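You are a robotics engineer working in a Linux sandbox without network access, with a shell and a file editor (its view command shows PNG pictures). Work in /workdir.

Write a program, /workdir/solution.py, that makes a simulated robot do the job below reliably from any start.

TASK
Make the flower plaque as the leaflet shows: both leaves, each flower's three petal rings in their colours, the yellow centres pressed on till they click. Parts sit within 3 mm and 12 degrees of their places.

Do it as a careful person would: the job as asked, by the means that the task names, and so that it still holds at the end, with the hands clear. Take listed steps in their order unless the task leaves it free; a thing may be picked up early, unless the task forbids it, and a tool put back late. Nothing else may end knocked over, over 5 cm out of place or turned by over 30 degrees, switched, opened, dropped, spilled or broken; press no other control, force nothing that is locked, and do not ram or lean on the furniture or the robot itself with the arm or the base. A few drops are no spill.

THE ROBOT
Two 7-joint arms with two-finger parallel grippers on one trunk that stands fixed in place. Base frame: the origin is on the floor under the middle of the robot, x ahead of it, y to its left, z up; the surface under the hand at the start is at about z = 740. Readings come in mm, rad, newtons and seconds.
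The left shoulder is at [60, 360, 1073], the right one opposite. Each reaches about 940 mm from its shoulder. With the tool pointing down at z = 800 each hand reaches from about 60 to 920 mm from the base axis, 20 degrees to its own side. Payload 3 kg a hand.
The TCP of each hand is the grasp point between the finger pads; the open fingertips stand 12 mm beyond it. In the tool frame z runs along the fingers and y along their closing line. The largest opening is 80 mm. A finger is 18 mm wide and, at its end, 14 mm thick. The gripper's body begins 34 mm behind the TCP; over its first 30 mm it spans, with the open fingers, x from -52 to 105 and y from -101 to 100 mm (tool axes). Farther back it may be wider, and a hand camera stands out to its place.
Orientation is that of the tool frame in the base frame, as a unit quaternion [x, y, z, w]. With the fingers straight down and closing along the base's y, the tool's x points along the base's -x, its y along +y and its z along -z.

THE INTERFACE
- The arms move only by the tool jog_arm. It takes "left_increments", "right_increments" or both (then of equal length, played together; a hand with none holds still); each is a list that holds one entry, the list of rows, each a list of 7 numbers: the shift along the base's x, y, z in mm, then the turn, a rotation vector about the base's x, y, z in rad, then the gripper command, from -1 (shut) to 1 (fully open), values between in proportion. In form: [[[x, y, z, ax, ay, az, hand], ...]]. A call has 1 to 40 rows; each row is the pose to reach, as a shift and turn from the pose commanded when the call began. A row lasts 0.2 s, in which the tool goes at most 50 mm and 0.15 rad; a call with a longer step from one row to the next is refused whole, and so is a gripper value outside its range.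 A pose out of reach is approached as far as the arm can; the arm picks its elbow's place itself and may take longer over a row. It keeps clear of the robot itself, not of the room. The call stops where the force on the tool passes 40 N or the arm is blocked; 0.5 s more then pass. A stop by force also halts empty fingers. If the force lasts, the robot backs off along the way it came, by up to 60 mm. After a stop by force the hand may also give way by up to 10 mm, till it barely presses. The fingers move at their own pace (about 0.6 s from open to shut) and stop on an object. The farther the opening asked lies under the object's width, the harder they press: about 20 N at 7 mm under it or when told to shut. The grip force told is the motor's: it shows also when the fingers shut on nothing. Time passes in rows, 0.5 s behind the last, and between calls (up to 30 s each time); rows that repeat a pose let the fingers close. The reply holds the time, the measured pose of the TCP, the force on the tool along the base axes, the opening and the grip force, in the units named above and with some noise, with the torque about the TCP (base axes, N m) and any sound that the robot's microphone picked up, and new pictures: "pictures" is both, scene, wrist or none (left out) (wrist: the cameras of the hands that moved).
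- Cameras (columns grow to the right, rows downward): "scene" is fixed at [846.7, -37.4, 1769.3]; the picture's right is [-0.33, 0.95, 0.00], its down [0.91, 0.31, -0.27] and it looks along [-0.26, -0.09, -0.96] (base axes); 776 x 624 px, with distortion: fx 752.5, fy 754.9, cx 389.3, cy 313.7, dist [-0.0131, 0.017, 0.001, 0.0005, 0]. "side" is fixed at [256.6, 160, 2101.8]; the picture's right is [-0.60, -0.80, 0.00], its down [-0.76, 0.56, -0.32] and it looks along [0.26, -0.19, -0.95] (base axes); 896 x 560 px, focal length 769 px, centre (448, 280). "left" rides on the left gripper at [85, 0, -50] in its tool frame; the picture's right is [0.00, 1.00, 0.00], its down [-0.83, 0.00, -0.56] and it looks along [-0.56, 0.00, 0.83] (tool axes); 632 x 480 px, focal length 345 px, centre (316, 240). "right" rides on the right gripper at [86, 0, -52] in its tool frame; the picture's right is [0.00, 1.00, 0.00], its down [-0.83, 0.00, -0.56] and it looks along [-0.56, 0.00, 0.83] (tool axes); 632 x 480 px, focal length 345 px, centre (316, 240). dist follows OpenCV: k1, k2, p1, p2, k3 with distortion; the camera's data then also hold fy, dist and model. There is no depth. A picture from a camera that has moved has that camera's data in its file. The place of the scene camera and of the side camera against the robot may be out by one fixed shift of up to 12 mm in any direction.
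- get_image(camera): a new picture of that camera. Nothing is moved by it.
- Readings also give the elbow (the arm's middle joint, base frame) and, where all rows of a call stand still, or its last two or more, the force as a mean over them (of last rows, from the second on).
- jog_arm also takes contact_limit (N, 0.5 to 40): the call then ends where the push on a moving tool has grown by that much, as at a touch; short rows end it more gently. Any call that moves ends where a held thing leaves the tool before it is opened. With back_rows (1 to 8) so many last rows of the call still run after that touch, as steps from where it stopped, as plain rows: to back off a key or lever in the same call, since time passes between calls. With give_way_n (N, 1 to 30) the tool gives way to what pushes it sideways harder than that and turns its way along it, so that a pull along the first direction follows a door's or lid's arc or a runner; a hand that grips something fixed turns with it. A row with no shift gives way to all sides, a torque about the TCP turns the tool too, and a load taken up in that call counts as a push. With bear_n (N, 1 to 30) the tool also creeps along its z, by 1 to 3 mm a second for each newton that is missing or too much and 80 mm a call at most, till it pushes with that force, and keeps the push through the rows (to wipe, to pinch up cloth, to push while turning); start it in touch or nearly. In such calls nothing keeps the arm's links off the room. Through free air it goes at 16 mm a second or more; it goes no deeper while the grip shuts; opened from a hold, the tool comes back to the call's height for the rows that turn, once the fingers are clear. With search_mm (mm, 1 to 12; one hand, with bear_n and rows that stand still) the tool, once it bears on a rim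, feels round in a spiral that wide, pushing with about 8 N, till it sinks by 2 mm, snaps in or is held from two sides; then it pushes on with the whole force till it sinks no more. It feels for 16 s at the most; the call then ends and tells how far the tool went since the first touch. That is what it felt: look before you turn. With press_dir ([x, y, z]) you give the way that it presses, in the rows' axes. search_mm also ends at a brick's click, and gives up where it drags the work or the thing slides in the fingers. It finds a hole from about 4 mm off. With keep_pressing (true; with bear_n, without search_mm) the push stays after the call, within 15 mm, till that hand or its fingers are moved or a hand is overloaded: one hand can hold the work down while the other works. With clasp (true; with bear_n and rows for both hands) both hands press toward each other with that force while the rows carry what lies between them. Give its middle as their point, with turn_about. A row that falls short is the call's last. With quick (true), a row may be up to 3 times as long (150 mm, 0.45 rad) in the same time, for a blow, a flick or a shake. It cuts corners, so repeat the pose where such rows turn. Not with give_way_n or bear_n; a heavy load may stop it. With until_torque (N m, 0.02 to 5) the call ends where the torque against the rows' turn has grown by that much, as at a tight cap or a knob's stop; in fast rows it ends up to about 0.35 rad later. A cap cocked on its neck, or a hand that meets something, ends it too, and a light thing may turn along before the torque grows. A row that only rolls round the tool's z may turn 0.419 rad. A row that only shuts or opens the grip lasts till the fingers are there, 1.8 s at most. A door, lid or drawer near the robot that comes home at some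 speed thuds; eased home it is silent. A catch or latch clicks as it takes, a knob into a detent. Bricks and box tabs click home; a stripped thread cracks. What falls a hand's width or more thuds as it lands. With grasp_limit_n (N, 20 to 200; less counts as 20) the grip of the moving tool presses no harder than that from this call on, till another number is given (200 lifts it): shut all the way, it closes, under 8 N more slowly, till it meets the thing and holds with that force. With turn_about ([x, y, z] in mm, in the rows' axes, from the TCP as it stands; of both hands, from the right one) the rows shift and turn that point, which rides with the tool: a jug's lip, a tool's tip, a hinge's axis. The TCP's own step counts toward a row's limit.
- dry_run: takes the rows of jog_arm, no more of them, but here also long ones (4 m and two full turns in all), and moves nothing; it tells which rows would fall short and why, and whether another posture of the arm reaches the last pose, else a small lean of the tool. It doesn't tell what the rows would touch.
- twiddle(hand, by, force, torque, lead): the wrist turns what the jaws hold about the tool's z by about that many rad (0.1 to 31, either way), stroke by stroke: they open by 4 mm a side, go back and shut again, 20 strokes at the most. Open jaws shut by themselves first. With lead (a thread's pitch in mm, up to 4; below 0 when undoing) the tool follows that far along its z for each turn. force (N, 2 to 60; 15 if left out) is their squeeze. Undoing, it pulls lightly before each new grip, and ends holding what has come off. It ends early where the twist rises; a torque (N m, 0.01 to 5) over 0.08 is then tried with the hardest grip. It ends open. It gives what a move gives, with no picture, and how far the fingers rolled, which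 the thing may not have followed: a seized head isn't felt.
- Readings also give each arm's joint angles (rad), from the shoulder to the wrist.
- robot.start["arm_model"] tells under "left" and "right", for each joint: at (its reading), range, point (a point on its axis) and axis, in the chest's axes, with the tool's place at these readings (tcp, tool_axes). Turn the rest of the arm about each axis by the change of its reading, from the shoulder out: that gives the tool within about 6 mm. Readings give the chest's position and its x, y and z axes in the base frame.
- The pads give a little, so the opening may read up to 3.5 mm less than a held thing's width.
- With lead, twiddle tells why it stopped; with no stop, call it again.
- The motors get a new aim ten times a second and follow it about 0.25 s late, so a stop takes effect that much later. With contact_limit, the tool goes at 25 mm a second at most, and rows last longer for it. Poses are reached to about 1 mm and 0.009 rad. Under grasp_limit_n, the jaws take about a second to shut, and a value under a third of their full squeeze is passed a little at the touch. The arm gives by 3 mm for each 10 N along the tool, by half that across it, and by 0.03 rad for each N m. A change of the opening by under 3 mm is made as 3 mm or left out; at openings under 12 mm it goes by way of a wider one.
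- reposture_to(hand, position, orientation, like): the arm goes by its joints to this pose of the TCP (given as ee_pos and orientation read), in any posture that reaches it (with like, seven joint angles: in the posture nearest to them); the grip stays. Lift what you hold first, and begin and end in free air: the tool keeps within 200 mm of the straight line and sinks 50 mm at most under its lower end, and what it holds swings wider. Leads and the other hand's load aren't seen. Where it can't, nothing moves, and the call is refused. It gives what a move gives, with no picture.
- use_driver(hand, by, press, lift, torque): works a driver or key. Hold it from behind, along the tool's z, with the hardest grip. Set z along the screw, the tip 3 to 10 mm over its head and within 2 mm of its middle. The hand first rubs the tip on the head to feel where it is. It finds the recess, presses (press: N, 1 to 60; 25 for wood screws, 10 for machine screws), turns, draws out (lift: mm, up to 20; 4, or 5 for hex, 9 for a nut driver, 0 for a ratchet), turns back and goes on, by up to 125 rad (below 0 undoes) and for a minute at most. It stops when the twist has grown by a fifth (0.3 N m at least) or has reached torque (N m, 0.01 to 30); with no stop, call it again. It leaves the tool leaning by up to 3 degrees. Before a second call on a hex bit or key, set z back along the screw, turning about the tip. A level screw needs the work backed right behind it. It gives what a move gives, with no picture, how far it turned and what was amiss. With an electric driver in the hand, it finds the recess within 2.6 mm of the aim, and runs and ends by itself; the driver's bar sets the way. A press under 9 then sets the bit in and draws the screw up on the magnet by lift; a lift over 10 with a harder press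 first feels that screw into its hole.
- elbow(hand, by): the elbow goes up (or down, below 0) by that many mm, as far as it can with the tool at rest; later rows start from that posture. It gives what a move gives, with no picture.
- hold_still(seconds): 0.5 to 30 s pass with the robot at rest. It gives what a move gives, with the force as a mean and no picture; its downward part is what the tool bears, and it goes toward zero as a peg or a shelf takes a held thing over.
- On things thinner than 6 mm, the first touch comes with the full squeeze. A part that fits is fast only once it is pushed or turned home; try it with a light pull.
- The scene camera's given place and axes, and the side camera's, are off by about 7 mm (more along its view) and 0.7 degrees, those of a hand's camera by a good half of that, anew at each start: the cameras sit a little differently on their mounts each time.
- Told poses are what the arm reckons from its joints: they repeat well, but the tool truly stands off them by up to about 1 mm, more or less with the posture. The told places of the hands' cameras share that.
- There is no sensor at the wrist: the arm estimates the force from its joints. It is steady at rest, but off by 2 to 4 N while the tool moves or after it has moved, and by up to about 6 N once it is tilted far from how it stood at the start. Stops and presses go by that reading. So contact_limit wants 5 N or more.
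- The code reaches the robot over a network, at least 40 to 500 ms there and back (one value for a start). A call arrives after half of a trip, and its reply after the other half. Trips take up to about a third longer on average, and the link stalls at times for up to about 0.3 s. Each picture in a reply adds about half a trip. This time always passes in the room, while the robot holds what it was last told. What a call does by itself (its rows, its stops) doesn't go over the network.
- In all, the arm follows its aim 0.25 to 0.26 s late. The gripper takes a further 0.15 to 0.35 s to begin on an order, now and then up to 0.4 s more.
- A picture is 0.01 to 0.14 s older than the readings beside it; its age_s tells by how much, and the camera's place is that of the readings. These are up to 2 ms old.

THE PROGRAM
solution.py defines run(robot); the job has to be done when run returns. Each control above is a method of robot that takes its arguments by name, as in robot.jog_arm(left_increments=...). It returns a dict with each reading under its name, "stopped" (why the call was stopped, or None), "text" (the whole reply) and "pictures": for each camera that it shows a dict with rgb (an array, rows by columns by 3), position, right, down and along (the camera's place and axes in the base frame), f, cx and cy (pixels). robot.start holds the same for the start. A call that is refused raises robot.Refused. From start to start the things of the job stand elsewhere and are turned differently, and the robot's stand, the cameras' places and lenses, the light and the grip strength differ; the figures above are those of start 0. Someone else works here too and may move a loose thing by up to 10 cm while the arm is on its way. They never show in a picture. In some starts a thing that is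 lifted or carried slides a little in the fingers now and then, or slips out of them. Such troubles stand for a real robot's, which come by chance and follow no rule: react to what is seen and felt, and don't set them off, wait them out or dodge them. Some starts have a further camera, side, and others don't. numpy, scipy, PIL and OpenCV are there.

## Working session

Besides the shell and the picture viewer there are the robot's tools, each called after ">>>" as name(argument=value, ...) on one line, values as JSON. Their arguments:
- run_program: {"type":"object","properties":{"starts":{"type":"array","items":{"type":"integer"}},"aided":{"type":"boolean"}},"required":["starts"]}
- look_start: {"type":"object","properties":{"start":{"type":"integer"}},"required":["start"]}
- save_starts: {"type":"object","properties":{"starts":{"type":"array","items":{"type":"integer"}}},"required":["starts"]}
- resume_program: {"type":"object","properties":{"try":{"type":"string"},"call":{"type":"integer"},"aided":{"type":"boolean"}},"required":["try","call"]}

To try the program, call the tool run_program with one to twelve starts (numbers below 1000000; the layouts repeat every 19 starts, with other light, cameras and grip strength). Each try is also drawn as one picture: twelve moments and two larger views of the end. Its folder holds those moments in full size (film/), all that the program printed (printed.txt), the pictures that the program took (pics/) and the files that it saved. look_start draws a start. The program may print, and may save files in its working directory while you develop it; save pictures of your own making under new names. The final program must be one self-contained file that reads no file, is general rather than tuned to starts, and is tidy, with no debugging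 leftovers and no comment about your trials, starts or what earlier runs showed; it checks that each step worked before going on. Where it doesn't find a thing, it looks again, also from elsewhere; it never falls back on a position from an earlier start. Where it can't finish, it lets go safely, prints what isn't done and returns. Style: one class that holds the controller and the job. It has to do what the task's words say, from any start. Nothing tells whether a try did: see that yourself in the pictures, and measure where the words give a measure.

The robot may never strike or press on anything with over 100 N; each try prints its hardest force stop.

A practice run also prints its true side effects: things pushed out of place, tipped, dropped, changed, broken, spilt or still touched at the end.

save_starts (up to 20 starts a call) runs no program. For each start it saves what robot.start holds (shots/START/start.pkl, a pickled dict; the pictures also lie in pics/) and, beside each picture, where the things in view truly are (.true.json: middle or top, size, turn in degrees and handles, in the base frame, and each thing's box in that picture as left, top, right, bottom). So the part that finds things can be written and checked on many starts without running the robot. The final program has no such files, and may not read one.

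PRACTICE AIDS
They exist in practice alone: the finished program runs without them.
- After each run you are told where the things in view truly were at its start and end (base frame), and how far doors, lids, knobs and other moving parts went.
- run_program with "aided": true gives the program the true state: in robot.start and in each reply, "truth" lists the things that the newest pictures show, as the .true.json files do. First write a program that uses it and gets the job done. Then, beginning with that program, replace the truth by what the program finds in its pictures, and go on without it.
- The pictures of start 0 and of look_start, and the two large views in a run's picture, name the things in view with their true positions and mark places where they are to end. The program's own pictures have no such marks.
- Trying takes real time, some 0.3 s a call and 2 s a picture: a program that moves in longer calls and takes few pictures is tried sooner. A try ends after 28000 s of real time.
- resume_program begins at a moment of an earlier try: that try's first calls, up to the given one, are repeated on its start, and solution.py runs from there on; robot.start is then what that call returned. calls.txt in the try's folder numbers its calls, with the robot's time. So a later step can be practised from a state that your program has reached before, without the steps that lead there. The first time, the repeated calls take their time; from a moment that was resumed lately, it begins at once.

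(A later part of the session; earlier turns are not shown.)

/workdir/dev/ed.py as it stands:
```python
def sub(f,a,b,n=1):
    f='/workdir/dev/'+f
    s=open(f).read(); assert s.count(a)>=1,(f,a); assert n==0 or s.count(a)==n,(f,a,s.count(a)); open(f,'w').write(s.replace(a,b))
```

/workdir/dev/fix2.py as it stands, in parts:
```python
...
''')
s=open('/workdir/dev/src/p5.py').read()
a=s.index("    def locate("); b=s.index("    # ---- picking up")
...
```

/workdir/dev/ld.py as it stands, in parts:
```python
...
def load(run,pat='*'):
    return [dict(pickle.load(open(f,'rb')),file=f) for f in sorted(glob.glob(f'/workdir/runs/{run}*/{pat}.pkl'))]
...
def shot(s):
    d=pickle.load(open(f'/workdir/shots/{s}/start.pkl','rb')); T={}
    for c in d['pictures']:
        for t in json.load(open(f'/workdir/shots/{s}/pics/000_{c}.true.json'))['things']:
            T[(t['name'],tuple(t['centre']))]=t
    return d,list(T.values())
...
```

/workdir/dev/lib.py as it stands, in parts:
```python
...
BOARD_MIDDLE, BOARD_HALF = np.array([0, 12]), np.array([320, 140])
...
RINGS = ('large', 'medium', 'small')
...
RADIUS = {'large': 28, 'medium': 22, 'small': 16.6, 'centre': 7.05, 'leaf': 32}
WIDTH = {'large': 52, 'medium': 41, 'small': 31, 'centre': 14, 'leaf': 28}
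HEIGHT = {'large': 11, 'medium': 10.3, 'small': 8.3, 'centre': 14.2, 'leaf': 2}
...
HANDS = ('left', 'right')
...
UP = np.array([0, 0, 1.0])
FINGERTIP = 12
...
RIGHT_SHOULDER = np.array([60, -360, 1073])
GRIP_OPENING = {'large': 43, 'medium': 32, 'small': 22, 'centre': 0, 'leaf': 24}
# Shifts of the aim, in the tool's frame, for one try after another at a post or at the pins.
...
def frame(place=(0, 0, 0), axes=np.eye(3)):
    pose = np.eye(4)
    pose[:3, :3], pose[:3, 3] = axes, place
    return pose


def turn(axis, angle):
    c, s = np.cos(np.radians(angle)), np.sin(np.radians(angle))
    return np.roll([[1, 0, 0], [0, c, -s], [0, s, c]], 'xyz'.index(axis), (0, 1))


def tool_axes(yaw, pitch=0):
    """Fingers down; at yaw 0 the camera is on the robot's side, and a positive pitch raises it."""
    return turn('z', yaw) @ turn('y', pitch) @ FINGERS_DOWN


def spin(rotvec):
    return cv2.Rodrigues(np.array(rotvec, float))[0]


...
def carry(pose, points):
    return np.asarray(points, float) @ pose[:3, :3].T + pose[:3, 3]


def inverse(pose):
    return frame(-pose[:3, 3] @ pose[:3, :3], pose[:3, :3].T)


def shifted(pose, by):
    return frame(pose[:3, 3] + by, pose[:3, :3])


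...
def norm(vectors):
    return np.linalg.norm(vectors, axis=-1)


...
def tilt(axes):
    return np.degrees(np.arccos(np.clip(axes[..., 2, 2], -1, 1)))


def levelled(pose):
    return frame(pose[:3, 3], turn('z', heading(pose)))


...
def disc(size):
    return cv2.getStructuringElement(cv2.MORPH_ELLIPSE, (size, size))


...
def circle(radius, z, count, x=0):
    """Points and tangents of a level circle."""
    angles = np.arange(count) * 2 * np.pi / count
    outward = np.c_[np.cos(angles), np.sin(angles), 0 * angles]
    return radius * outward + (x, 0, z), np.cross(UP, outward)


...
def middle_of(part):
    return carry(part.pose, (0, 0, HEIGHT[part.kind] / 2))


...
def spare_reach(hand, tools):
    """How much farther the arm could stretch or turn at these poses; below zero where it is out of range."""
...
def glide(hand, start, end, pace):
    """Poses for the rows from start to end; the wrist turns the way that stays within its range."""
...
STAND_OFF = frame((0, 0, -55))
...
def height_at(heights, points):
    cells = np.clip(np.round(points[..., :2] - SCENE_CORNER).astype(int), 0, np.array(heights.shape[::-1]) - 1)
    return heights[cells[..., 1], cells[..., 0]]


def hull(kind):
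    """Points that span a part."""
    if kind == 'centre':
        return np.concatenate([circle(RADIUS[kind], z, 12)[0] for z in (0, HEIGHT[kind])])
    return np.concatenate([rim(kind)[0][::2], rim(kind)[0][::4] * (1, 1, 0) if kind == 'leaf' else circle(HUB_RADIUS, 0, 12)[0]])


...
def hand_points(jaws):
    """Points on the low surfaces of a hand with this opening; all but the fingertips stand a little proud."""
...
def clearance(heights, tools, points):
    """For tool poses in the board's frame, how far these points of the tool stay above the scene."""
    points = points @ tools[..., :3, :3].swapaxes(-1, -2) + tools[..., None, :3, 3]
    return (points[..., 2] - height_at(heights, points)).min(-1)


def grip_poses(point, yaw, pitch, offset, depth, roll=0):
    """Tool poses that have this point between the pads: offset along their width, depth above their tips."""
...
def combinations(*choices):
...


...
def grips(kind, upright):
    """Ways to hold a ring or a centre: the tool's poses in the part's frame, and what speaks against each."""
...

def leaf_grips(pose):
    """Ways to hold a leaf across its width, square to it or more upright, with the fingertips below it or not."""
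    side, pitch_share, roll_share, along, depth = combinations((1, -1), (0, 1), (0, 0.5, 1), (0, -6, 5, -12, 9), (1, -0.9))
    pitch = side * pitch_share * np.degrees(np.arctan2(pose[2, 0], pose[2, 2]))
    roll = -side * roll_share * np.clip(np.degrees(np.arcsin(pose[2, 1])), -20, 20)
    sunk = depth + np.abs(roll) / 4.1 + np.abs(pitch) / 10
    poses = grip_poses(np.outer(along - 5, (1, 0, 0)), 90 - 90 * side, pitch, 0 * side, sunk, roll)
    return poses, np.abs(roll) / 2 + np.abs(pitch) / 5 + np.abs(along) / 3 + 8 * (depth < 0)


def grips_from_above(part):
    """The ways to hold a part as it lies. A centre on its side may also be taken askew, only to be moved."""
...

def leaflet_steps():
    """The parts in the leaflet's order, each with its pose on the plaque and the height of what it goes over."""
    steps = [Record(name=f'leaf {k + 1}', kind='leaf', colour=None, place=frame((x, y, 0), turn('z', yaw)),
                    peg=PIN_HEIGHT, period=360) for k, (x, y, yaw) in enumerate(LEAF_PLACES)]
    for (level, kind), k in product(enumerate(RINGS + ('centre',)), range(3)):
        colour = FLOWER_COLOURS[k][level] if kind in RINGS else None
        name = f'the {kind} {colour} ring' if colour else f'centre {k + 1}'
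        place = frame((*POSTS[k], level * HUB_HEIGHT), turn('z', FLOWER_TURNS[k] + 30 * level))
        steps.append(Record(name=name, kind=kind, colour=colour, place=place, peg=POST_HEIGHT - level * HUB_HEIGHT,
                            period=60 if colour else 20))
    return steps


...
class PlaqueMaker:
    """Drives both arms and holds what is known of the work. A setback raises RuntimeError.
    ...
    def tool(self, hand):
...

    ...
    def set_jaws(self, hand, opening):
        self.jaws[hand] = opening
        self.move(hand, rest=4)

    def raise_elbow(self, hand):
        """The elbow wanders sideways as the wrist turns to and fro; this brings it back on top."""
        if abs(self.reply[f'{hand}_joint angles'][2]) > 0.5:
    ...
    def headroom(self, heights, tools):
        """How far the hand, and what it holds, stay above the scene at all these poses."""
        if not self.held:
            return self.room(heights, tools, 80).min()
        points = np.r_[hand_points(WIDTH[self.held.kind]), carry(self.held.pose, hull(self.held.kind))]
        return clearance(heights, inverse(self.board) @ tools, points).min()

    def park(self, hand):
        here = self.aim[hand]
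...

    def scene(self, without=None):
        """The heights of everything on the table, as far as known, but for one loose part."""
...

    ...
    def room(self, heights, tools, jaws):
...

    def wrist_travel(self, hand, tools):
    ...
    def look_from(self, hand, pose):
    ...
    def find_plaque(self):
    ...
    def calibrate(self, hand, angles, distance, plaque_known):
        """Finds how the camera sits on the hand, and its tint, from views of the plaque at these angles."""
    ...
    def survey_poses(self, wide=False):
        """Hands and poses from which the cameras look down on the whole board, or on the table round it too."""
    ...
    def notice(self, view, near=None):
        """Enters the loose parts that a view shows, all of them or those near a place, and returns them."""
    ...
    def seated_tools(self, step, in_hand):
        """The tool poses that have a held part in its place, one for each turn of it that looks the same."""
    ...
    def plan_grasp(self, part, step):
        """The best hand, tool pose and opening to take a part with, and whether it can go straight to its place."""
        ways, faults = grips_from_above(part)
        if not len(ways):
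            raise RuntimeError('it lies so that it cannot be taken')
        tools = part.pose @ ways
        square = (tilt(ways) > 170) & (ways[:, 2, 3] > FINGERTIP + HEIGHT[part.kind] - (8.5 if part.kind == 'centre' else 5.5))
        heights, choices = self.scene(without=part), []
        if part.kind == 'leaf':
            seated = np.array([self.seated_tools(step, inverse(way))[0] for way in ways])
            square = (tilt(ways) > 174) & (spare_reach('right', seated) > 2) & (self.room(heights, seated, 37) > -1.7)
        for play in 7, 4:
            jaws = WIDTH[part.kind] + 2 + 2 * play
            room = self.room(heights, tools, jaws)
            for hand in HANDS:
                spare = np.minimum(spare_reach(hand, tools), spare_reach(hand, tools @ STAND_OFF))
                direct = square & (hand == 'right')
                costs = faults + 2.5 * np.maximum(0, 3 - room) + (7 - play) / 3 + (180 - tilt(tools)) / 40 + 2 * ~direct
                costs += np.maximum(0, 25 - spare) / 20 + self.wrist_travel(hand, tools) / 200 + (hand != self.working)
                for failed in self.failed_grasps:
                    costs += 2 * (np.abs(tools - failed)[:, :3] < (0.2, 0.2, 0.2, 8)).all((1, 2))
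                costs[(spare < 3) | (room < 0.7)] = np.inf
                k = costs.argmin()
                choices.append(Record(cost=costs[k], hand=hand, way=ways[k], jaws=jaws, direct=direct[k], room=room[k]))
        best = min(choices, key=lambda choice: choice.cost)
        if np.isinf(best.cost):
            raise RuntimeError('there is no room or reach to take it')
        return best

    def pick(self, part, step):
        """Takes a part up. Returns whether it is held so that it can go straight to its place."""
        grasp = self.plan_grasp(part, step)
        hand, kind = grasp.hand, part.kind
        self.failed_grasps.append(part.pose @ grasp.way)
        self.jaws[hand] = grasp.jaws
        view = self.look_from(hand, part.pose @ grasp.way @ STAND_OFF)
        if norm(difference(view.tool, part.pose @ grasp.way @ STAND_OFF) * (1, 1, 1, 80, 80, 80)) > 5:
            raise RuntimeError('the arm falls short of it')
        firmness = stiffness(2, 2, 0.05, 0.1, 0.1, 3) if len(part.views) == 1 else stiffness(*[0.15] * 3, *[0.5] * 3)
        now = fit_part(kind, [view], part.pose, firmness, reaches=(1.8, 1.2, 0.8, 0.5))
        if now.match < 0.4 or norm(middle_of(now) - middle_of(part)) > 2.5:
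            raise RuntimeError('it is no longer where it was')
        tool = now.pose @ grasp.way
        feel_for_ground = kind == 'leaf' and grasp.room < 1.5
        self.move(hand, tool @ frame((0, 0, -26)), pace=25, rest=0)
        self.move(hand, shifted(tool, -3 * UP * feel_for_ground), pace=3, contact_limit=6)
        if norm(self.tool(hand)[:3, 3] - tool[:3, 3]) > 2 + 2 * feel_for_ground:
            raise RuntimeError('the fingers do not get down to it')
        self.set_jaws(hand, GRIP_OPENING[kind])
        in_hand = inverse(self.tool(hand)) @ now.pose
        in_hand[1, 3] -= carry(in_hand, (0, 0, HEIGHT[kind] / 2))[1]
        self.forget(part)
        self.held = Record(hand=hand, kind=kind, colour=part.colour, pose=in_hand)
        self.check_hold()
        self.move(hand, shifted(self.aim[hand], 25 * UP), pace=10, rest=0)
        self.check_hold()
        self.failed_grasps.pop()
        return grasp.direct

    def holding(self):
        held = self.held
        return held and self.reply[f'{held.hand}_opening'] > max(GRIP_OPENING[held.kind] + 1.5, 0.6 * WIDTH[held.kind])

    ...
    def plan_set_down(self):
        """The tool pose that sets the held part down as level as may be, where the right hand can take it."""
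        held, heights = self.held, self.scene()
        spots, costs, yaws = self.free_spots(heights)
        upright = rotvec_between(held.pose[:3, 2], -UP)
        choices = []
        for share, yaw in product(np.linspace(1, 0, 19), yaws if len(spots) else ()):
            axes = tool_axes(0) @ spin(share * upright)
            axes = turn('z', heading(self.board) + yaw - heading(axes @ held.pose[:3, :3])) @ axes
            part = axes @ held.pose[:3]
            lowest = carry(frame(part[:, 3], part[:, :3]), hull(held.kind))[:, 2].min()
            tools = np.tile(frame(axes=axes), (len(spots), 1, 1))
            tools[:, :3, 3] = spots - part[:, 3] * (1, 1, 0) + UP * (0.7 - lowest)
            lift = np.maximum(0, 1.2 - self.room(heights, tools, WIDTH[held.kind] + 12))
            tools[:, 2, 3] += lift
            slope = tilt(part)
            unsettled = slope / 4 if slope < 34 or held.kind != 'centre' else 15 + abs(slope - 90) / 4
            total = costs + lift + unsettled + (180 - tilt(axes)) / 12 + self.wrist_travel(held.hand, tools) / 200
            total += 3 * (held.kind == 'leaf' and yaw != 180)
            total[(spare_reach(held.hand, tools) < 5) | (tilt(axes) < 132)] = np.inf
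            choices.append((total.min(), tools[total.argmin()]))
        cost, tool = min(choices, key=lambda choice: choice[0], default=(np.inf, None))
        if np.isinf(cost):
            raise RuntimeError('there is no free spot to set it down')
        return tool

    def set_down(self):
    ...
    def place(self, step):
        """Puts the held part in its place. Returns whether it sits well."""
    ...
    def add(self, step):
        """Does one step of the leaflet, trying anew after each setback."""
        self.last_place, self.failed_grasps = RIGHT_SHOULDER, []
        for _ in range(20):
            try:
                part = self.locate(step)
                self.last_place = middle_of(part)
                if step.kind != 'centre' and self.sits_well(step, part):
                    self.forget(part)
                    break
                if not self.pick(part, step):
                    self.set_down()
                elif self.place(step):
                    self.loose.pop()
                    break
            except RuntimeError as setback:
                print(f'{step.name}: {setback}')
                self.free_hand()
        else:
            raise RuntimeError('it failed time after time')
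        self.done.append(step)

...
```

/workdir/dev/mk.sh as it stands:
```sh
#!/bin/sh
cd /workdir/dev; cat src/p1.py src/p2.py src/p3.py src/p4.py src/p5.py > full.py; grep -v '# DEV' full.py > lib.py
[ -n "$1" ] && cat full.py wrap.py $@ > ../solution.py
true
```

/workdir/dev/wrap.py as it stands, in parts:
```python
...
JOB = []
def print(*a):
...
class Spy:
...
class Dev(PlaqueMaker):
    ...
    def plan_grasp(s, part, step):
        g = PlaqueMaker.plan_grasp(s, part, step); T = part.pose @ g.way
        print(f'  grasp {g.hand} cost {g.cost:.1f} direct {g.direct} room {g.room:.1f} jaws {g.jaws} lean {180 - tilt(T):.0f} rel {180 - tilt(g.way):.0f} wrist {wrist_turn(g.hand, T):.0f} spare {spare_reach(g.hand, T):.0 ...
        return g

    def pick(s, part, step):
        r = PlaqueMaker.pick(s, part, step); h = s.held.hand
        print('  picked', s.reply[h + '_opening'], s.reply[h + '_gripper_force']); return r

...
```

```bash
cd /workdir/runs; for d in 012_start0 012_start16; do echo $d; grep -A1 'limit at 40' $d/log.txt | cut -c1-160| sed 's/the force on the tool passed its limit at//;s/(the readings are from//'; done; python3 - <<'E'
import pickle
L=pickle.load(open('/workdir/runs/012_start16/calls.pkl','rb'))
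for k,(n,kw,r) in enumerate(L):
    if r['stopped'] and '40 N' in r['stopped']:
        for m in range(k-2,k+2): print(m,L[m][2]['t'],L[m][2]['right_ee_pos'],L[m][2]['right_ft_force'],L[m][2]['right_opening'],L[m][1])
        print()
E
```

```text
012_start0
[124s c39 v19]     ! row 1 (right hand):  40 N   [] [668.6, -178.4, 772.3] [-1.2, -0.2, 1.4] 31.2
[129s c41 v19] TRIAL 1 ok  772.2 3.9 772.2 3.9 27.2 [-0.9, 0.5, 0.3] 9.5 27.2
--
[205s c80 v24]     ! row 1 (right hand):  40 N   [] [669.5, -177.7, 772.1] [-0.4, 0.7, 1.5] 27.6
[209s c81 v24] TRIAL 0 FAIL STOP 772.1 3.3 772.1 3.3 27.6 [-0.4, 0.7, 1.5] 6.3 23.6
--
[263s c109 v28]     ! row 1 (right hand):  40 N   [] [669.7, -178.9, 772.0] [-0.7, -0.4, -0.3] 35
[268s c111 v28] TRIAL 4 ok  771.9 4.6 771.9 4.6 27.2 [-0.7, -0.4, -0.3] 9.6 27.2
012_start16
[176s c86 v25]     ! row 1 (right hand):  40 N   [] [719.0, -278.6, 772.3] [1.9, 1.2, -0.5] 31.0
[180s c88 v25] TRIAL 1 ok  772.3 1.8 772.3 1.8 27.0 [1.3, 0.9, -1.8] 16.5 27.0
--
[202s c103 v27]     ! row 1 (right hand):  40 N   [] [719.5, -278.0, 772.7] [2.9, 0.0, -2.7] 27.0
[203s c104 v27]     ! row 3 (right hand): the held thing left the tool [] [720.0, -278.0, 794.3] [1.1, 1.3, -1.2] 24.4
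--
[309s c173 v36]     ! row 1 (right hand):  40 N   [] [718.8, -277.2, 772.3] [1.9, 1.5, 0.0] 33.1
[312s c174 v36] TRIAL 0 FAIL STOP 772.2 3.5 772.2 3.5 33.1 [1.9, 1.5, 0.0] 0.0 24.1
--
[353s c202 v40]     ! row 1 (right hand):  40 N   [] [718.3, -278.5, 772.3] [2.3, 0.5, 0.1] 33.1
[356s c204 v40] TRIAL 4 ok  772.3 3.3 772.3 3.3 27.0 [2.6, 0.4, -0.6] 15.9 27.0
83 175.0 [718.9, -278.6, 781.4] [2.1, 1.7, -1.5] 37.1 {'pictures': 'none'}
84 176.5 [718.9, -278.8, 772.3] [1.9, 2.0, 1.8] 37.1 {'pictures': 'none', 'contact_limit': 6}
85 177.5 [719.0, -278.6, 772.3] [1.9, 1.2, -0.5] 31.0 {'pictures': 'none'}
86 179.1 [718.8, -278.6, 772.4] [1.3, 0.9, -1.8] 27.0 {'pictures': 'none'}

100 201.1 [718.7, -277.6, 772.1] [0.5, -0.2, 2.2] 37.1 {'pictures': 'none', 'contact_limit': 6}
101 202.2 [718.6, -277.6, 772.2] [2.0, 0.2, -2.1] 37.1 {'pictures': 'none'}
102 203.2 [719.5, -278.0, 772.7] [2.9, 0.0, -2.7] 27.0 {'pictures': 'none'}
103 204.1 [720.0, -278.0, 794.3] [1.1, 1.3, -1.2] 24.4 {'pictures': 'none'}

170 307.8 [719.6, -277.5, 781.1] [2.3, -0.3, -0.4] 37.1 {'pictures': 'none'}
171 309.3 [718.8, -277.7, 772.2] [2.4, -0.1, 3.5] 37.1 {'pictures': 'none', 'contact_limit': 6}
172 310.2 [718.8, -277.2, 772.3] [1.9, 1.5, 0.0] 33.1 {'pictures': 'none'}
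173 311.5 [719.3, -277.4, 797.3] [2.2, 0.0, -0.1] 24.1 {'pictures': 'none'}

199 351.1 [719.2, -278.3, 781.1] [3.4, 1.9, 0.8] 37.1 {'pictures': 'none'}
200 352.6 [718.7, -278.7, 772.3] [1.4, -0.5, 3.3] 37.1 {'pictures': 'none', 'contact_limit': 6}
201 353.5 [718.3, -278.5, 772.3] [2.3, 0.5, 0.1] 33.1 {'pictures': 'none', 'grasp_limit_n': 20}
202 354.5 [718.3, -278.5, 772.6] [2.6, 0.4, -0.6] 27.0 {'pictures': 'none', 'grasp_limit_n': 200}
```

```bash
cd /workdir/dev; cat > fix3.py <<'E'
from ed import sub
sub('src/p5.py','''        self.jaws[hand] = opening
        self.move(hand, rest=4)
''','''        self.jaws[hand] = opening
        for _ in range(3):
            if not self.move(hand, rest=4):
                break
''')
sub('src/p5.py','''            raise RuntimeError('the fingers do not get down to it')
        self.set_jaws(hand, GRIP_OPENING[kind])
''','''            raise RuntimeError('the fingers do not get down to it')
        if feel_for_ground:
            self.lift_off(hand)
        self.set_jaws(hand, GRIP_OPENING[kind])
''')
sub('src/p5.py','''    def holding(self):
''','''    def lift_off(self, hand):
        """Raises fingertips that rest on a surface just clear of it, so that they can close freely."""
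        touching = self.tool(hand)[2, 3]
        for _ in range(8):
            self.move(hand, shifted(self.aim[hand], 0.4 * UP))
            if self.tool(hand)[2, 3] > touching + 0.25:
                break

    def drag(self, part):
        """Slides a part that cannot be taken where it lies into the open, with shut fingers bearing on it."""
        heights, choices = self.scene(without=part), []
        start = middle_of(part) + UP * (HEIGHT[part.kind] / 2 + FINGERTIP)
        for shift in slides(heights, Record(kind=part.kind, pose=inverse(self.board) @ part.pose)):
            for hand, yaw in product(HANDS, range(0, 360, 15)):
                tools = np.array([frame(start + self.board[:3, :3] @ shift * k, tool_axes(yaw)) for k in np.linspace(0, 1, 6)])
                if spare_reach(hand, tools).min() > 10:
                    cost = norm(shift) / 20 + np.maximum(0, 1 - self.room(heights, tools, 0)).mean() * 3
                    choices.append((cost + self.wrist_travel(hand, tools[0]) / 200 + (hand != self.working), hand, tools))
        if not choices:
            raise RuntimeError('there is no room or reach to take it')
        _, hand, tools = min(choices, key=lambda choice: choice[0])
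        self.jaws[hand] = 0
        self.travel(hand, shifted(tools[0], 20 * UP))
        self.move(hand, shifted(tools[0], -8 * UP), pace=3, contact_limit=5)
        self.move(hand, shifted(self.aim[hand], (tools[-1] - tools[0])[:3, 3] * (1, 1, 0)), pace=3, bear_n=6)
        part.pose = shifted(part.pose, (self.tool(hand) - tools[0])[:3, 3] * (1, 1, 0))
        self.last_place = middle_of(part)
        self.move(hand, shifted(self.aim[hand], 40 * UP), pace=10)

    def holding(self):
''')
sub('src/p5.py','''        """The best hand, tool pose and opening to take a part with, and whether it can go straight to its place."""
        ways, faults = grips_from_above(part)
        if not len(ways):
            raise RuntimeError('it lies so that it cannot be taken')
''','''        """The best hand, tool pose and opening to take a part with, and whether it can go straight to its place.

        Returns None where there is no room or reach for any grasp.
        """
        ways, faults = grips_from_above(part)
        if not len(ways):
            return None
''')
sub('src/p5.py','''        if np.isinf(best.cost):
            raise RuntimeError('there is no room or reach to take it')
        return best

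    def pick(self, part, step):
        """Takes a part up. Returns whether it is held so that it can go straight to its place."""
        grasp = self.plan_grasp(part, step)
''','''        return best if np.isfinite(best.cost) else None

    def pick(self, part, grasp):
''')
sub('src/p5.py','''        self.failed_grasps.pop()
        return grasp.direct
''','''        self.failed_grasps.pop()
''')
sub('src/p5.py','''                if not self.pick(part, step):
                    self.set_down()
''','''                grasp = self.plan_grasp(part, step)
                if grasp is None:
                    self.drag(part)
                    continue
                self.pick(part, grasp)
                if not grasp.direct:
                    self.set_down()
''')
sub('src/p4.py','''def leaflet_steps():''','''def slides(heights, part):
    """For each way that a part can slide without climbing, the least shift after which the fingers fit round it."""
    body = carry(part.pose, hull(part.kind))
    level = Record(kind=part.kind, pose=levelled(part.pose))
    ways, faults = grips_from_above(level)
    tools = level.pose @ ways[np.argsort(faults, kind='stable')[:120]]
    fingers, grown = hand_points(WIDTH[part.kind] + 10), cv2.dilate(heights, disc(7))
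    for direction in circle(1, 0, 24)[0]:
        in_the_way = (height_at(heights, body) > body[:, 2].min() + 2).sum()
        for shift in np.outer(np.arange(4, 130, 4), direction):
            under = height_at(heights, body + shift)
            before, in_the_way = in_the_way, (under > body[:, 2].min() + 2).sum()
            if in_the_way > before + (norm(shift) < 9):
                break
            borne = height_at(heights, circle(8, 0, 8)[0] + part.pose[:3, 3] + shift).min() == under.max()
            shift[2] = under.max() - part.pose[2, 3]
            if borne and not in_the_way and clearance(grown, frame(shift) @ tools, fingers).max() > 0.7:
                yield shift
                break


def leaflet_steps():''')
sub('wrap.py',"""        g = PlaqueMaker.plan_grasp(s, part, step); T = part.pose @ g.way
""","""        g = PlaqueMaker.plan_grasp(s, part, step)
        if g is None: print('  ! no grasp', carry(inverse(s.board), middle_of(part))); return None
        T = part.pose @ g.way
""")
sub('wrap.py',"""    def pick(s, part, step):
        r = PlaqueMaker.pick(s, part, step);""","""    def drag(s, part):
        a = middle_of(part); PlaqueMaker.drag(s, part); print('  ! dragged by', middle_of(part) - a)

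    def pick(s, part, step):
        r = PlaqueMaker.pick(s, part, step);""")
E
python3 fix3.py; cat > stress.py <<'E'


class Stress(Dev):
    """Lets parts fall on purpose, part of the way along a carry."""
    rng = None; drops = None

    def travel(s, hand, goal, picture=False):
        if s.rng is None:
            s.rng = np.random.default_rng(int(abs(sum(s.robot.start['left_ee_pos']) + sum(s.robot.start['right_ee_pos'])) * 10) + SEED); s.drops = {}
        n = s.drops.get(s.tag, 0)
        if s.held and n < DROPS[s.held.kind][0] and s.rng.random() < DROPS[s.held.kind][1]:
            s.drops[s.tag] = n + 1; s.cut = s.rng.random()
        Dev.travel(s, hand, goal, picture)

    cut = None

    def move(s, hand, *stops, pace=45, **kw):
        if s.cut is None or not s.held:
            return Dev.move(s, hand, *stops, pace=pace, **kw)
        cut, s.cut = s.cut, None
        stops = [s.aim[hand], *stops]
        poses = [p for a, b in zip(stops, stops[1:]) for p in glide(hand, a, b, pace)]
        k = int(cut * len(poses)); poses += [poses[-1]] * 4
        if k > 2: Dev.move(s, hand, *poses[:k - 2], pace=49, rest=0)
        s.jaws[hand] = s.reply[hand + '_opening'] + 5
        Dev.move(s, hand, *poses[max(0, k - 2):k + 2], pace=49, rest=1)
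        s.jaws[hand] = GRIP_OPENING[s.held.kind]; Dev.move(s, hand, rest=3)
        print('  ! DROP', carry(inverse(s.board), s.tool(hand)[:3, 3]))
        return 'dropped on purpose'


Dev_ = Dev


def run(robot):
    j = Stress(Spy(robot)); JOB.append(j); t0 = time.time()
    try:
        globals().get('custom', Stress.make)(j)
    except Exception:
        print(traceback.format_exc()); builtins.print(traceback.format_exc())
    builtins.print('steps done', len(j.done), 'real', round(time.time() - t0), 'cpu', round(time.process_time()))
    pickle.dump(j.robot.log, open('calls.pkl', 'wb'))
E
cat > s1.py <<'E'
SEED = 1
DROPS = {'leaf': (4, 1), 'large': (0, 0), 'medium': (0, 0), 'small': (0, 0), 'centre': (0, 0)}


def custom(j):
    j.steps = j.steps[:2] + j.steps[2:]
    j.find_plaque()
    j.calibrate('right', [(-20, 0), (-20, -25), (-80, -12), (70, -12), (160, 18), (160, -5)], 230, False)
    j.calibrate('left', [(0, -12), (0, -28), (50, -20), (-50, -20)], 280, True)
    for hand, pose in j.survey_poses():
        j.notice(j.look_from(hand, pose))
    for step in j.steps[:2]:
        j.add(step)
    j.park('right')
E
./mk.sh stress.py s1.py; cat > t7.py <<'E'
from ld import *
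from lib import *
import time
def fake(s):
    d,T=shot(s)
    j=PlaqueMaker(Record(start=d)); pl=[t for t in T if 'plaque' in t['name']][0]['centre']
    j.board=j.plaque=frame((pl[0],pl[1],760),turn('z',-90)); j.working='right'
    for t in T:
        n=t['name'].split()
        if 'plaque' in n or 'board' in n: continue
        kind='leaf' if 'leaf' in n else 'centre' if 'centre' in n else n[0]; c=np.array(t['centre'],float)
        R=turn('z',t['yaw'])
        if t['tilt']>3:
            loc=carry(inverse(j.plaque),c)[:2]-BOARD_MIDDLE; o=np.abs(loc)-BOARD_HALF
            out=np.zeros(3); out[o.argmax()]=np.sign(loc[o.argmax()]); out=j.plaque[:3,:3]@out
            if kind=='centre': out=turn('z',t['yaw'])[:,0]
            R=spin(np.cross(UP,out)*np.radians(t['tilt']))@R
        P=frame(c-R[:,2]*HEIGHT[kind]/2,R)
        if t['tilt']<=3: P[2,3]=t['foot_top_z'][0]
        j.loose.append(Record(kind=kind,colour=n[1] if kind in RINGS else None,pose=P,match=1,views=[]))
    return j
if __name__=='__main__':
    j=fake(0); leaf=[p for p in j.loose if p.kind=='leaf'][1]; print(carry(inverse(j.board),leaf.pose[:3,3]))
    for name,P in dict(between=frame((55,100,-12),turn('z',90)),channel=frame((20,70,-12)),lean=frame((20,68,-6),turn('x',-25)),nearpost=frame((0,1,0)),onpin=frame((20,-30,2),turn('y',5)),rest=frame((55,105,-4))).items():
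        leaf.pose=j.board@P; t0=time.time()
        g=j.plan_grasp(leaf,j.steps[0])
        print(name,g and (g.cost,g.direct,g.room),[np.round(s).tolist() for s in slides(j.scene(without=leaf),Record(kind='leaf',pose=P))][:5],time.time()-t0)
E
python3 t7.py
```

```text
[ 55. 105.  -4.]
between None [[0.0, 36.0, 0.0]] 0.47953081130981445
channel None [] 0.06512212753295898
lean None [] 0.06741714477539062
nearpost (np.float64(16.771686792831755), np.True_, np.float64(0.8999999999999773)) [[-4.0, 1.0, 0.0], [-4.0, 0.0, 0.0], [-4.0, -1.0, 0.0], [-3.0, -2.0, 0.0], [-3.0, -3.0, 0.0]] 0.06199193000793457
onpin (np.float64(8.160234151220715), np.True_, np.float64(1.1781167874035887)) [[4.0, 0.0, -2.0], [4.0, 1.0, -2.0], [3.0, 2.0, -2.0], [3.0, 3.0, -2.0], [2.0, 3.0, -2.0]] 0.07207250595092773
rest (np.float64(1.1098569909681997), np.True_, np.float64(7.0)) [[-96.0, 0.0, 2.0], [89.0, -24.0, -8.0]] 0.14738965034484863
```

```bash
cd /workdir/dev; cat > fix4.py <<'E'
from ed import sub
s=open('/workdir/dev/src/p4.py').read()
a=s.index("def leaf_grips("); b=s.index("def slides(")
s=s[:a]+'''def leaf_grips(pose, yaws, offsets, half):
    """Ways to hold a leaf by its edge, square to it or more upright, with the fingertips below it or not."""
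    yaw, pitch_share, roll_share, along, depth = combinations(yaws, (0, 1), (0, 0.5, 1), offsets, (1, -0.9))
    up = np.array([pose[2, :3] @ turn('z', each) for each in yaw])
    pitch = pitch_share * np.degrees(np.arctan2(up[:, 0], up[:, 2]))
    roll = -roll_share * np.clip(np.degrees(np.arcsin(up[:, 1])), -20, 20)
    sunk = depth + half * np.abs(np.sin(np.radians(roll))) + np.abs(pitch) / 10 * (half < 20)
    poses = grip_poses(np.outer(along, (1, 0, 0)), yaw, pitch, 0 * yaw, sunk, roll)
    return poses, np.abs(roll) / 2 + np.abs(pitch) / 5 + np.abs(along - offsets[0]) / 3 + 8 * (depth < 0)


def grips_from_above(part):
    """The ways to hold a part as it lies, in groups by the width that is gripped.

    Only to be moved, a leaf may also be taken by its ends, and a centre that lies on its side askew.
    """
    if part.kind == 'leaf':
        ways, faults = leaf_grips(part.pose, (90, 270), (0,), RADIUS['leaf'])
        return [(WIDTH['leaf'], *leaf_grips(part.pose, (0, 180), (-5, -11, 0, -17, 4), WIDTH['leaf'] / 2)),
                (2 * RADIUS['leaf'], ways, faults + 12)]
    ways, faults = grips(part.kind, tilt(part.pose) < 30)
    tools = part.pose @ ways
    keep = tilt(tools) > 132
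    if part.kind != 'centre' or not 30 < tilt(part.pose) < 150:
        return [(WIDTH[part.kind], ways[keep], faults[keep])] if keep.any() else []
    keep &= np.abs(tools[:, 2, 1]) < 0.045
    yaw, pitch, offset, depth = combinations(range(0, 360, 10), (-20, 0, 20), (-4, 0, 4), (2.5, 4))
    askew = inverse(part.pose) @ grip_poses(middle_of(part), yaw, pitch, offset, depth)
    faults = np.r_[faults[keep], 30 + np.abs(pitch) / 10 + np.abs(offset) / 4 - depth / 2]
    return [(WIDTH['centre'], np.r_[ways[keep], askew], faults)]


'''+s[b:]
open('/workdir/dev/src/p4.py','w').write(s)
sub('src/p4.py',"    ways, faults = grips_from_above(level)\n","    width, ways, faults = grips_from_above(level)[0]\n")
sub('src/p4.py',"hand_points(WIDTH[part.kind] + 10)","hand_points(width + 10)")
sub('src/p1.py',"GRIP_OPENING = {'large': 43, 'medium': 32, 'small': 22, 'centre': 0, 'leaf': 24}","SQUEEZE = {'large': 9, 'medium': 9, 'small': 9, 'centre': 14, 'leaf': 4}")
s=open('/workdir/dev/src/p5.py').read()
a=s.index("        ways, faults = grips_from_above(part)"); b=s.index("    def pick(")
s=s[:a]+'''        heights, best = self.scene(without=part), Record(cost=np.inf)
        for (width, ways, faults), play in product(grips_from_above(part), (7, 4)):
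            tools, jaws = part.pose @ ways, width + 2 + 2 * play
            square, room = self.fit_to_place(step, width, ways, heights), self.room(heights, tools, jaws)
            for hand in HANDS:
                spare = np.minimum(spare_reach(hand, tools), spare_reach(hand, tools @ STAND_OFF))
                direct = square & (hand == 'right')
                costs = faults + 2.5 * np.maximum(0, 3 - room) + (7 - play) / 3 + (180 - tilt(tools)) / 40 + 2 * ~direct
                costs += np.maximum(0, 25 - spare) / 20 + self.wrist_travel(hand, tools) / 200 + (hand != self.working)
                for failed in self.failed_grasps:
                    costs += 2 * (np.abs(tools - failed)[:, :3] < (0.2, 0.2, 0.2, 8)).all((1, 2))
                costs[(spare < 3) | (room < 0.7)] = np.inf
                k = costs.argmin()
                if costs[k] < best.cost:
                    best = Record(cost=costs[k], hand=hand, way=ways[k], width=width, jaws=jaws, direct=direct[k], room=room[k])
        return best if np.isfinite(best.cost) else None

    def fit_to_place(self, step, width, ways, heights):
        """Which of these ways to hold a part let the right hand put it in its place."""
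        if step.kind != 'leaf':
            return (tilt(ways) > 170) & (ways[:, 2, 3] > FINGERTIP + HEIGHT[step.kind] - (5.5 if step.colour else 8.5))
        seated = np.array([self.seated_tools(step, inverse(way))[0] for way in ways])
        roomy = (spare_reach('right', seated) > 2) & (self.room(heights, seated, width + 9) > -1.7)
        return roomy & (tilt(ways) > 174) & (width == WIDTH['leaf'])

'''+s[b:]
open('/workdir/dev/src/p5.py','w').write(s)
sub('src/p5.py',"self.set_jaws(hand, GRIP_OPENING[kind])","self.set_jaws(hand, grasp.width - SQUEEZE[kind])")
sub('src/p5.py',"colour=part.colour, pose=in_hand)","colour=part.colour, pose=in_hand, width=grasp.width)")
sub('src/p5.py',"max(GRIP_OPENING[held.kind] + 1.5, 0.6 * WIDTH[held.kind])","max(held.width - SQUEEZE[held.kind] + 1.2, 8)")
sub('src/p5.py',"hand_points(WIDTH[self.held.kind])","hand_points(self.held.width)")
sub('src/p5.py',"WIDTH[held.kind] + 12","held.width + 12")
sub('stress.py',"GRIP_OPENING[s.held.kind]","s.held.width - SQUEEZE[s.held.kind]")
E
python3 fix4.py; ./mk.sh stress.py s1.py; grep -n GRIP_OPEN lib.py; python3 t7.py
```

```text
[ 55. 105.  -4.]
between None [[0.0, 36.0, 0.0]] 0.569868803024292
channel (np.float64(27.31195773328721), np.False_, np.float64(0.8999999999999773)) [] 0.0904839038848877
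lean (np.float64(19.062200471303566), np.False_, np.float64(2.9999999999999947)) [] 0.10407352447509766
nearpost (np.float64(16.771686792831755), np.True_, np.float64(0.8999999999999773)) [[-4.0, 1.0, 0.0], [-4.0, 0.0, 0.0], [-4.0, -1.0, 0.0], [-3.0, -2.0, 0.0], [-3.0, -3.0, 0.0]] 0.10678243637084961
onpin (np.float64(8.160234151220715), np.True_, np.float64(1.1781167874035887)) [[4.0, 0.0, -2.0], [4.0, 1.0, -2.0], [3.0, 2.0, -2.0], [3.0, 3.0, -2.0], [2.0, 3.0, -2.0]] 0.11858367919921875
rest (np.float64(1.1098569909681997), np.True_, np.float64(7.0)) [[-96.0, 0.0, 2.0], [89.0, -24.0, -8.0]] 0.21173334121704102
```

>>> run_program(starts=[0,4,14,16,1,3], aided=true)

```text
start 0: the program ran to its end; ended at 632 s after 250 calls; force stops 0; side effects: none; picture: runs/013_start0/film.png
truly, at the start (base frame, mm): die-cut leaf middle [768.0, -75.0, 757.0], turned -87.0 degrees; die-cut leaf middle [768.0, -185.0, 757.0], turned -94.0 degrees; large pink petal ring middle [676.0, -397.0, 754.0], turned -3.0 degrees; large cream petal ring middle [763.0, 155.0, 754.0], turned -6.0 degrees; large purple petal ring middle [726.0, 41.0, 754.0], turned 172.0 degrees; medium cream petal ring middle [529.0, -85.0, 750.0], turned 110.0 degrees; medium purple petal ring middle [642.0, -322.0, 753.0], turned 55.0 degrees; medium pink petal ring middle [785.0, -396.0, 753.0], turned -58.0 degrees; small purple petal ring middle [814.0, -270.0, 752.0], turned 113.0 degrees; small pink petal ring middle [526.0, 42.0, 746.0], turned 160.0 degrees; small cream petal ring middle [608.0, -402.0, 752.0], turned -4.0 degrees; flower centre middle [577.0, -273.0, 755.0], turned -2.0 degrees; flower centre middle [547.0, 166.0, 755.0], turned -32.0 degrees;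 flower centre middle [619.0, 75.0, 755.0], turned -161.0 degrees; tag-shaped plaque middle [663.0, -130.0, 765.0], turned -90.0 degrees; flower project board middle [675.0, -130.0, 748.0], turned -90.0 degrees
truly, at the end (base frame, mm): die-cut leaf middle [635.0, -144.0, 761.0], turned 96.0 degrees; die-cut leaf middle [699.0, -77.0, 761.0], turned 73.0 degrees; large pink petal ring middle [676.0, -398.0, 754.0], turned -3.0 degrees; large cream petal ring middle [763.0, 154.0, 754.0], turned -6.0 degrees; large purple petal ring middle [726.0, 40.0, 754.0], turned 172.0 degrees; medium cream petal ring middle [528.0, -86.0, 749.0], turned 109.0 degrees; medium purple petal ring middle [642.0, -323.0, 753.0], turned 55.0 degrees; medium pink petal ring middle [785.0, -397.0, 753.0], turned -58.0 degrees; small purple petal ring middle [814.0, -271.0, 752.0], turned 113.0 degrees; small pink petal ring middle [525.0, 41.0, 746.0], turned 156.0 degrees; small cream petal ring middle [608.0, -403.0, 752.0], turned -4.0 degrees; flower centre middle [577.0, -274.0, 755.0], turned -2.0 degrees; flower centre middle [547.0, 165.0, 755.0], turned -32.0 degrees; flower centre middle [619.0, 74.0, 755.0], turned -161.0 degrees
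steps done 2 real 763 cpu 33

start 4: the program ran to its end; ended at 516 s after 171 calls; force stops 0; side effects: none; picture: runs/013_start4/film.png
truly, at the start (base frame, mm): die-cut leaf middle [818.0, -75.0, 757.0], turned -87.0 degrees; die-cut leaf middle [818.0, -185.0, 757.0], turned -94.0 degrees; large pink petal ring middle [844.0, -416.0, 754.0], turned 116.0 degrees; large cream petal ring middle [633.0, 75.0, 754.0], turned -88.0 degrees; large purple petal ring middle [822.0, 13.0, 754.0], turned -136.0 degrees; medium cream petal ring middle [590.0, -15.0, 753.0], turned 93.0 degrees; medium purple petal ring middle [574.0, -348.0, 747.0], turned -92.0 degrees; medium pink petal ring middle [684.0, -463.0, 746.0], turned -18.0 degrees; small purple petal ring middle [820.0, -260.0, 752.0], turned -117.0 degrees; small pink petal ring middle [805.0, 177.0, 752.0], turned -48.0 degrees; small cream petal ring middle [663.0, -325.0, 752.0], turned 29.0 degrees; flower centre middle [759.0, 139.0, 755.0], turned -169.0 degrees; flower centre middle [623.0, -421.0, 755.0], turned -104.0 degrees; flower centre middle [572.0, -227.0, 747.0], turned -99.0 degrees; tag-shaped plaque middle [713.0, -130.0, 765.0], turned -90.0 degrees; flower project board middle [725.0, -130.0, 748.0], turned -90.0 degrees
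truly, at the end (base frame, mm): die-cut leaf middle [818.0, -75.0, 757.0], turned -87.0 degrees; die-cut leaf middle [827.0, -187.0, 753.0], turned 172.0 degrees; large pink petal ring middle [844.0, -416.0, 754.0], turned 116.0 degrees; large cream petal ring middle [633.0, 75.0, 754.0], turned -88.0 degrees; large purple petal ring middle [822.0, 13.0, 754.0], turned -136.0 degrees; medium cream petal ring middle [590.0, -15.0, 753.0], turned 93.0 degrees; medium purple petal ring middle [574.0, -348.0, 747.0], turned -92.0 degrees; medium pink petal ring middle [684.0, -463.0, 746.0], turned -18.0 degrees; small purple petal ring middle [820.0, -260.0, 752.0], turned -117.0 degrees; small pink petal ring middle [805.0, 177.0, 752.0], turned -48.0 degrees; small cream petal ring middle [663.0, -325.0, 752.0], turned 29.0 degrees; flower centre middle [759.0, 139.0, 755.0], turned -169.0 degrees; flower centre middle [623.0, -421.0, 755.0], turned -104.0 degrees; flower centre middle [572.0, -227.0, 747.0], turned -99.0 degrees; tag-shaped plaque middle [713.0, -130.0, 765.0], turned -90.0 degrees; flower project board middle [725.0, -130.0, 748.0], turned -90.0 degrees
Traceback (most recent call last):
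  File "solution.py", line 1527, in run
    globals().get('custom', Stress.make)(j)
    ~~~~~~~~~~~~~~~~~~~~~~~~~~~~~~~~~~~~^^^
  File "solution.py", line 1544, in custom
    j.add(step)
    ~~~~~^^^^^^
  File "solution.py", line 1439, in add
    PlaqueMaker.add(s, step)
    ~~~~~~~~~~~~~~~^^^^^^^^^
  File "solution.py", line 1334, in add
    raise RuntimeError('it failed time after time')
RuntimeError: it failed time after time

steps done 0 real 633 cpu 48

start 14: the program ran to its end; ended at 494 s after 206 calls; force stops 0; side effects: none; picture: runs/013_start14/film.png
truly, at the start (base frame, mm): die-cut leaf middle [718.0, -75.0, 757.0], turned -87.0 degrees; die-cut leaf middle [718.0, -185.0, 757.0], turned -94.0 degrees; large pink petal ring middle [742.0, -383.0, 754.0], turned -165.0 degrees; large cream petal ring middle [555.0, 145.0, 754.0], turned 35.0 degrees; large purple petal ring middle [733.0, 37.0, 754.0], turned -24.0 degrees; medium cream petal ring middle [769.0, 142.0, 751.0], turned -54.0 degrees; medium purple petal ring middle [563.0, -392.0, 753.0], turned -24.0 degrees; medium pink petal ring middle [484.0, -460.0, 747.0], turned 157.0 degrees; small purple petal ring middle [716.0, -296.0, 752.0], turned -99.0 degrees; small pink petal ring middle [646.0, 83.0, 752.0], turned -144.0 degrees; small cream petal ring middle [678.0, -462.0, 745.0], turned -124.0 degrees; flower centre middle [514.0, -260.0, 755.0], turned -114.0 degrees; flower centre middle [517.0, -105.0, 755.0], turned 22.0 degrees; flower centre middle [507.0, 20.0, 755.0], turned -37.0 degrees; tag-shaped plaque middle [613.0, -130.0, 765.0], turned -90.0 degrees; flower project board middle [625.0, -130.0, 748.0], turned -90.0 degrees
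truly, at the end (base frame, mm): die-cut leaf middle [581.0, -146.0, 761.0], turned 98.0 degrees; die-cut leaf middle [643.0, -76.0, 761.0], turned 75.0 degrees; large pink petal ring middle [742.0, -383.0, 754.0], turned -165.0 degrees; large cream petal ring middle [555.0, 145.0, 754.0], turned 35.0 degrees; large purple petal ring middle [733.0, 37.0, 754.0], turned -24.0 degrees; medium cream petal ring middle [773.0, 142.0, 749.0], turned -49.0 degrees; medium purple petal ring middle [563.0, -392.0, 753.0], turned -24.0 degrees; medium pink petal ring middle [484.0, -460.0, 747.0], turned 157.0 degrees; small purple petal ring middle [716.0, -296.0, 752.0], turned -99.0 degrees; small pink petal ring middle [646.0, 83.0, 752.0], turned -144.0 degrees; small cream petal ring middle [678.0, -463.0, 745.0], turned -124.0 degrees; flower centre middle [514.0, -260.0, 755.0], turned -114.0 degrees; flower centre middle [517.0, -105.0, 755.0], turned 22.0 degrees; flower centre middle [507.0, 20.0, 755.0], turned -37.0 degrees
steps done 2 real 642 cpu 39

start 16: the program ran to its end; ended at 432 s after 200 calls; force stops 1, the hardest at 40 N; side effects: none; picture: runs/013_start16/film.png
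truly, at the start (base frame, mm): die-cut leaf middle [818.0, -175.0, 757.0], turned -87.0 degrees; die-cut leaf middle [818.0, -285.0, 757.0], turned -94.0 degrees; large pink petal ring middle [674.0, -558.0, 750.0], turned 161.0 degrees; large cream petal ring middle [660.0, 51.0, 754.0], turned 43.0 degrees; large purple petal ring middle [821.0, -66.0, 754.0], turned 109.0 degrees; medium cream petal ring middle [869.0, 37.0, 751.0], turned 60.0 degrees; medium purple petal ring middle [784.0, -556.0, 750.0], turned 2.0 degrees; medium pink petal ring middle [857.0, -494.0, 753.0], turned 167.0 degrees; small purple petal ring middle [846.0, -372.0, 752.0], turned 105.0 degrees; small pink petal ring middle [750.0, -54.0, 752.0], turned -10.0 degrees; small cream petal ring middle [603.0, -541.0, 752.0], turned -90.0 degrees; flower centre middle [623.0, -87.0, 755.0], turned 67.0 degrees; flower centre middle [587.0, -225.0, 755.0], turned -180.0 degrees; flower centre middle [598.0, -494.0, 755.0], turned -56.0 degrees; tag-shaped plaque middle [713.0, -230.0, 765.0], turned -90.0 degrees; flower project board middle [725.0, -230.0, 748.0], turned -90.0 degrees
truly, at the end (base frame, mm): die-cut leaf middle [682.0, -243.0, 761.0], turned 98.0 degrees; die-cut leaf middle [746.0, -173.0, 761.0], turned 75.0 degrees; large pink petal ring middle [674.0, -558.0, 750.0], turned 161.0 degrees; large cream petal ring middle [660.0, 51.0, 754.0], turned 43.0 degrees; large purple petal ring middle [821.0, -66.0, 754.0], turned 109.0 degrees; medium cream petal ring middle [869.0, 37.0, 751.0], turned 60.0 degrees; medium purple petal ring middle [784.0, -556.0, 750.0], turned 2.0 degrees; medium pink petal ring middle [857.0, -494.0, 753.0], turned 167.0 degrees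; small purple petal ring middle [846.0, -372.0, 752.0], turned 105.0 degrees; small pink petal ring middle [750.0, -54.0, 752.0], turned -10.0 degrees; small cream petal ring middle [603.0, -541.0, 752.0], turned -90.0 degrees; flower centre middle [623.0, -87.0, 755.0], turned 67.0 degrees; flower centre middle [587.0, -225.0, 755.0], turned -180.0 degrees; flower centre middle [598.0, -494.0, 755.0], turned -56.0 degrees
steps done 2 real 574 cpu 28

start 1: the program ran to its end; ended at 529 s after 232 calls; force stops 0; side effects: none; picture: runs/013_start1/film.png
truly, at the start (base frame, mm): die-cut leaf middle [718.0, -125.0, 757.0], turned -87.0 degrees; die-cut leaf middle [718.0, -235.0, 757.0], turned -94.0 degrees; large pink petal ring middle [530.0, -368.0, 754.0], turned -90.0 degrees; large cream petal ring middle [632.0, 148.0, 750.0], turned 2.0 degrees; large purple petal ring middle [663.0, 37.0, 754.0], turned -9.0 degrees; medium cream petal ring middle [489.0, -44.0, 753.0], turned -20.0 degrees; medium purple petal ring middle [639.0, -349.0, 753.0], turned 172.0 degrees; medium pink petal ring middle [499.0, -297.0, 753.0], turned 140.0 degrees; small purple petal ring middle [742.0, -306.0, 752.0], turned 29.0 degrees; small pink petal ring middle [764.0, 93.0, 752.0], turned -2.0 degrees; small cream petal ring middle [538.0, -458.0, 752.0], turned -43.0 degrees; flower centre middle [520.0, 72.0, 755.0], turned 69.0 degrees; flower centre middle [577.0, 108.0, 755.0], turned -108.0 degrees; flower centre middle [507.0, -229.0, 755.0], turned -54.0 degrees; tag-shaped plaque middle [613.0, -180.0, 765.0], turned -90.0 degrees; flower project board middle [625.0, -180.0, 748.0], turned -90.0 degrees
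truly, at the end (base frame, mm): die-cut leaf middle [583.0, -196.0, 761.0], turned 97.0 degrees; die-cut leaf middle [647.0, -125.0, 761.0], turned 74.0 degrees; large pink petal ring middle [530.0, -368.0, 754.0], turned -90.0 degrees; large cream petal ring middle [632.0, 148.0, 750.0], turned 2.0 degrees; large purple petal ring middle [663.0, 37.0, 754.0], turned -9.0 degrees; medium cream petal ring middle [489.0, -44.0, 753.0], turned -20.0 degrees; medium purple petal ring middle [639.0, -349.0, 753.0], turned 172.0 degrees; medium pink petal ring middle [499.0, -297.0, 753.0], turned 140.0 degrees; small purple petal ring middle [742.0, -306.0, 752.0], turned 29.0 degrees; small pink petal ring middle [764.0, 93.0, 752.0], turned -2.0 degrees; small cream petal ring middle [538.0, -458.0, 752.0], turned -43.0 degrees; flower centre middle [520.0, 72.0, 755.0], turned 69.0 degrees; flower centre middle [577.0, 108.0, 755.0], turned -108.0 degrees; flower centre middle [507.0, -229.0, 755.0], turned -54.0 degrees
steps done 2 real 660 cpu 33

start 3: the program ran to its end; ended at 433 s after 135 calls; force stops 0; side effects: none; picture: runs/013_start3/film.png
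truly, at the start (base frame, mm): die-cut leaf middle [768.0, -75.0, 757.0], turned -87.0 degrees; die-cut leaf middle [768.0, -185.0, 757.0], turned -94.0 degrees; large pink petal ring middle [527.0, -249.0, 750.0], turned -20.0 degrees; large cream petal ring middle [710.0, 176.0, 754.0], turned -47.0 degrees; large purple petal ring middle [798.0, 21.0, 754.0], turned 72.0 degrees; medium cream petal ring middle [565.0, 155.0, 753.0], turned -37.0 degrees; medium purple petal ring middle [761.0, -399.0, 753.0], turned 69.0 degrees; medium pink petal ring middle [667.0, -431.0, 753.0], turned -89.0 degrees; small purple petal ring middle [770.0, -289.0, 752.0], turned 87.0 degrees; small pink petal ring middle [537.0, -5.0, 752.0], turned -36.0 degrees; small cream petal ring middle [543.0, -402.0, 752.0], turned 98.0 degrees; flower centre middle [585.0, -139.0, 755.0], turned 66.0 degrees; flower centre middle [523.0, -307.0, 747.0], turned -26.0 degrees; flower centre middle [646.0, 79.0, 755.0], turned 28.0 degrees; tag-shaped plaque middle [663.0, -130.0, 765.0], turned -90.0 degrees; flower project board middle [675.0, -130.0, 748.0], turned -90.0 degrees
truly, at the end (base frame, mm): die-cut leaf middle [768.0, -76.0, 757.0], turned -87.0 degrees; die-cut leaf middle [744.0, -152.0, 754.0], turned 79.0 degrees; large pink petal ring middle [526.0, -249.0, 750.0], turned -21.0 degrees; large cream petal ring middle [710.0, 175.0, 754.0], turned -47.0 degrees; large purple petal ring middle [798.0, 20.0, 754.0], turned 72.0 degrees; medium cream petal ring middle [565.0, 155.0, 753.0], turned -38.0 degrees; medium purple petal ring middle [760.0, -400.0, 753.0], turned 68.0 degrees; medium pink petal ring middle [666.0, -432.0, 753.0], turned -89.0 degrees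; small purple petal ring middle [770.0, -290.0, 752.0], turned 87.0 degrees; small pink petal ring middle [537.0, -5.0, 752.0], turned -36.0 degrees; small cream petal ring middle [542.0, -402.0, 752.0], turned 97.0 degrees; flower centre middle [585.0, -139.0, 755.0], turned 66.0 degrees; flower centre middle [523.0, -307.0, 747.0], turned -26.0 degrees; flower centre middle [646.0, 79.0, 755.0], turned 28.0 degrees; tag-shaped plaque middle [663.0, -131.0, 765.0], turned -90.0 degrees; flower project board middle [675.0, -131.0, 748.0], turned -90.0 degrees
Traceback (most recent call last):
  File "solution.py", line 1527, in run
    globals().get('custom', Stress.make)(j)
    ~~~~~~~~~~~~~~~~~~~~~~~~~~~~~~~~~~~~^^^
  File "solution.py", line 1544, in custom
    j.add(step)
    ~~~~~^^^^^^
  File "solution.py", line 1439, in add
    PlaqueMaker.add(s, step)
    ~~~~~~~~~~~~~~~^^^^^^^^^
  File "solution.py", line 1334, in add
    raise RuntimeError('it failed time after time')
RuntimeError: it failed time after time

steps done 0 real 559 cpu 56
```

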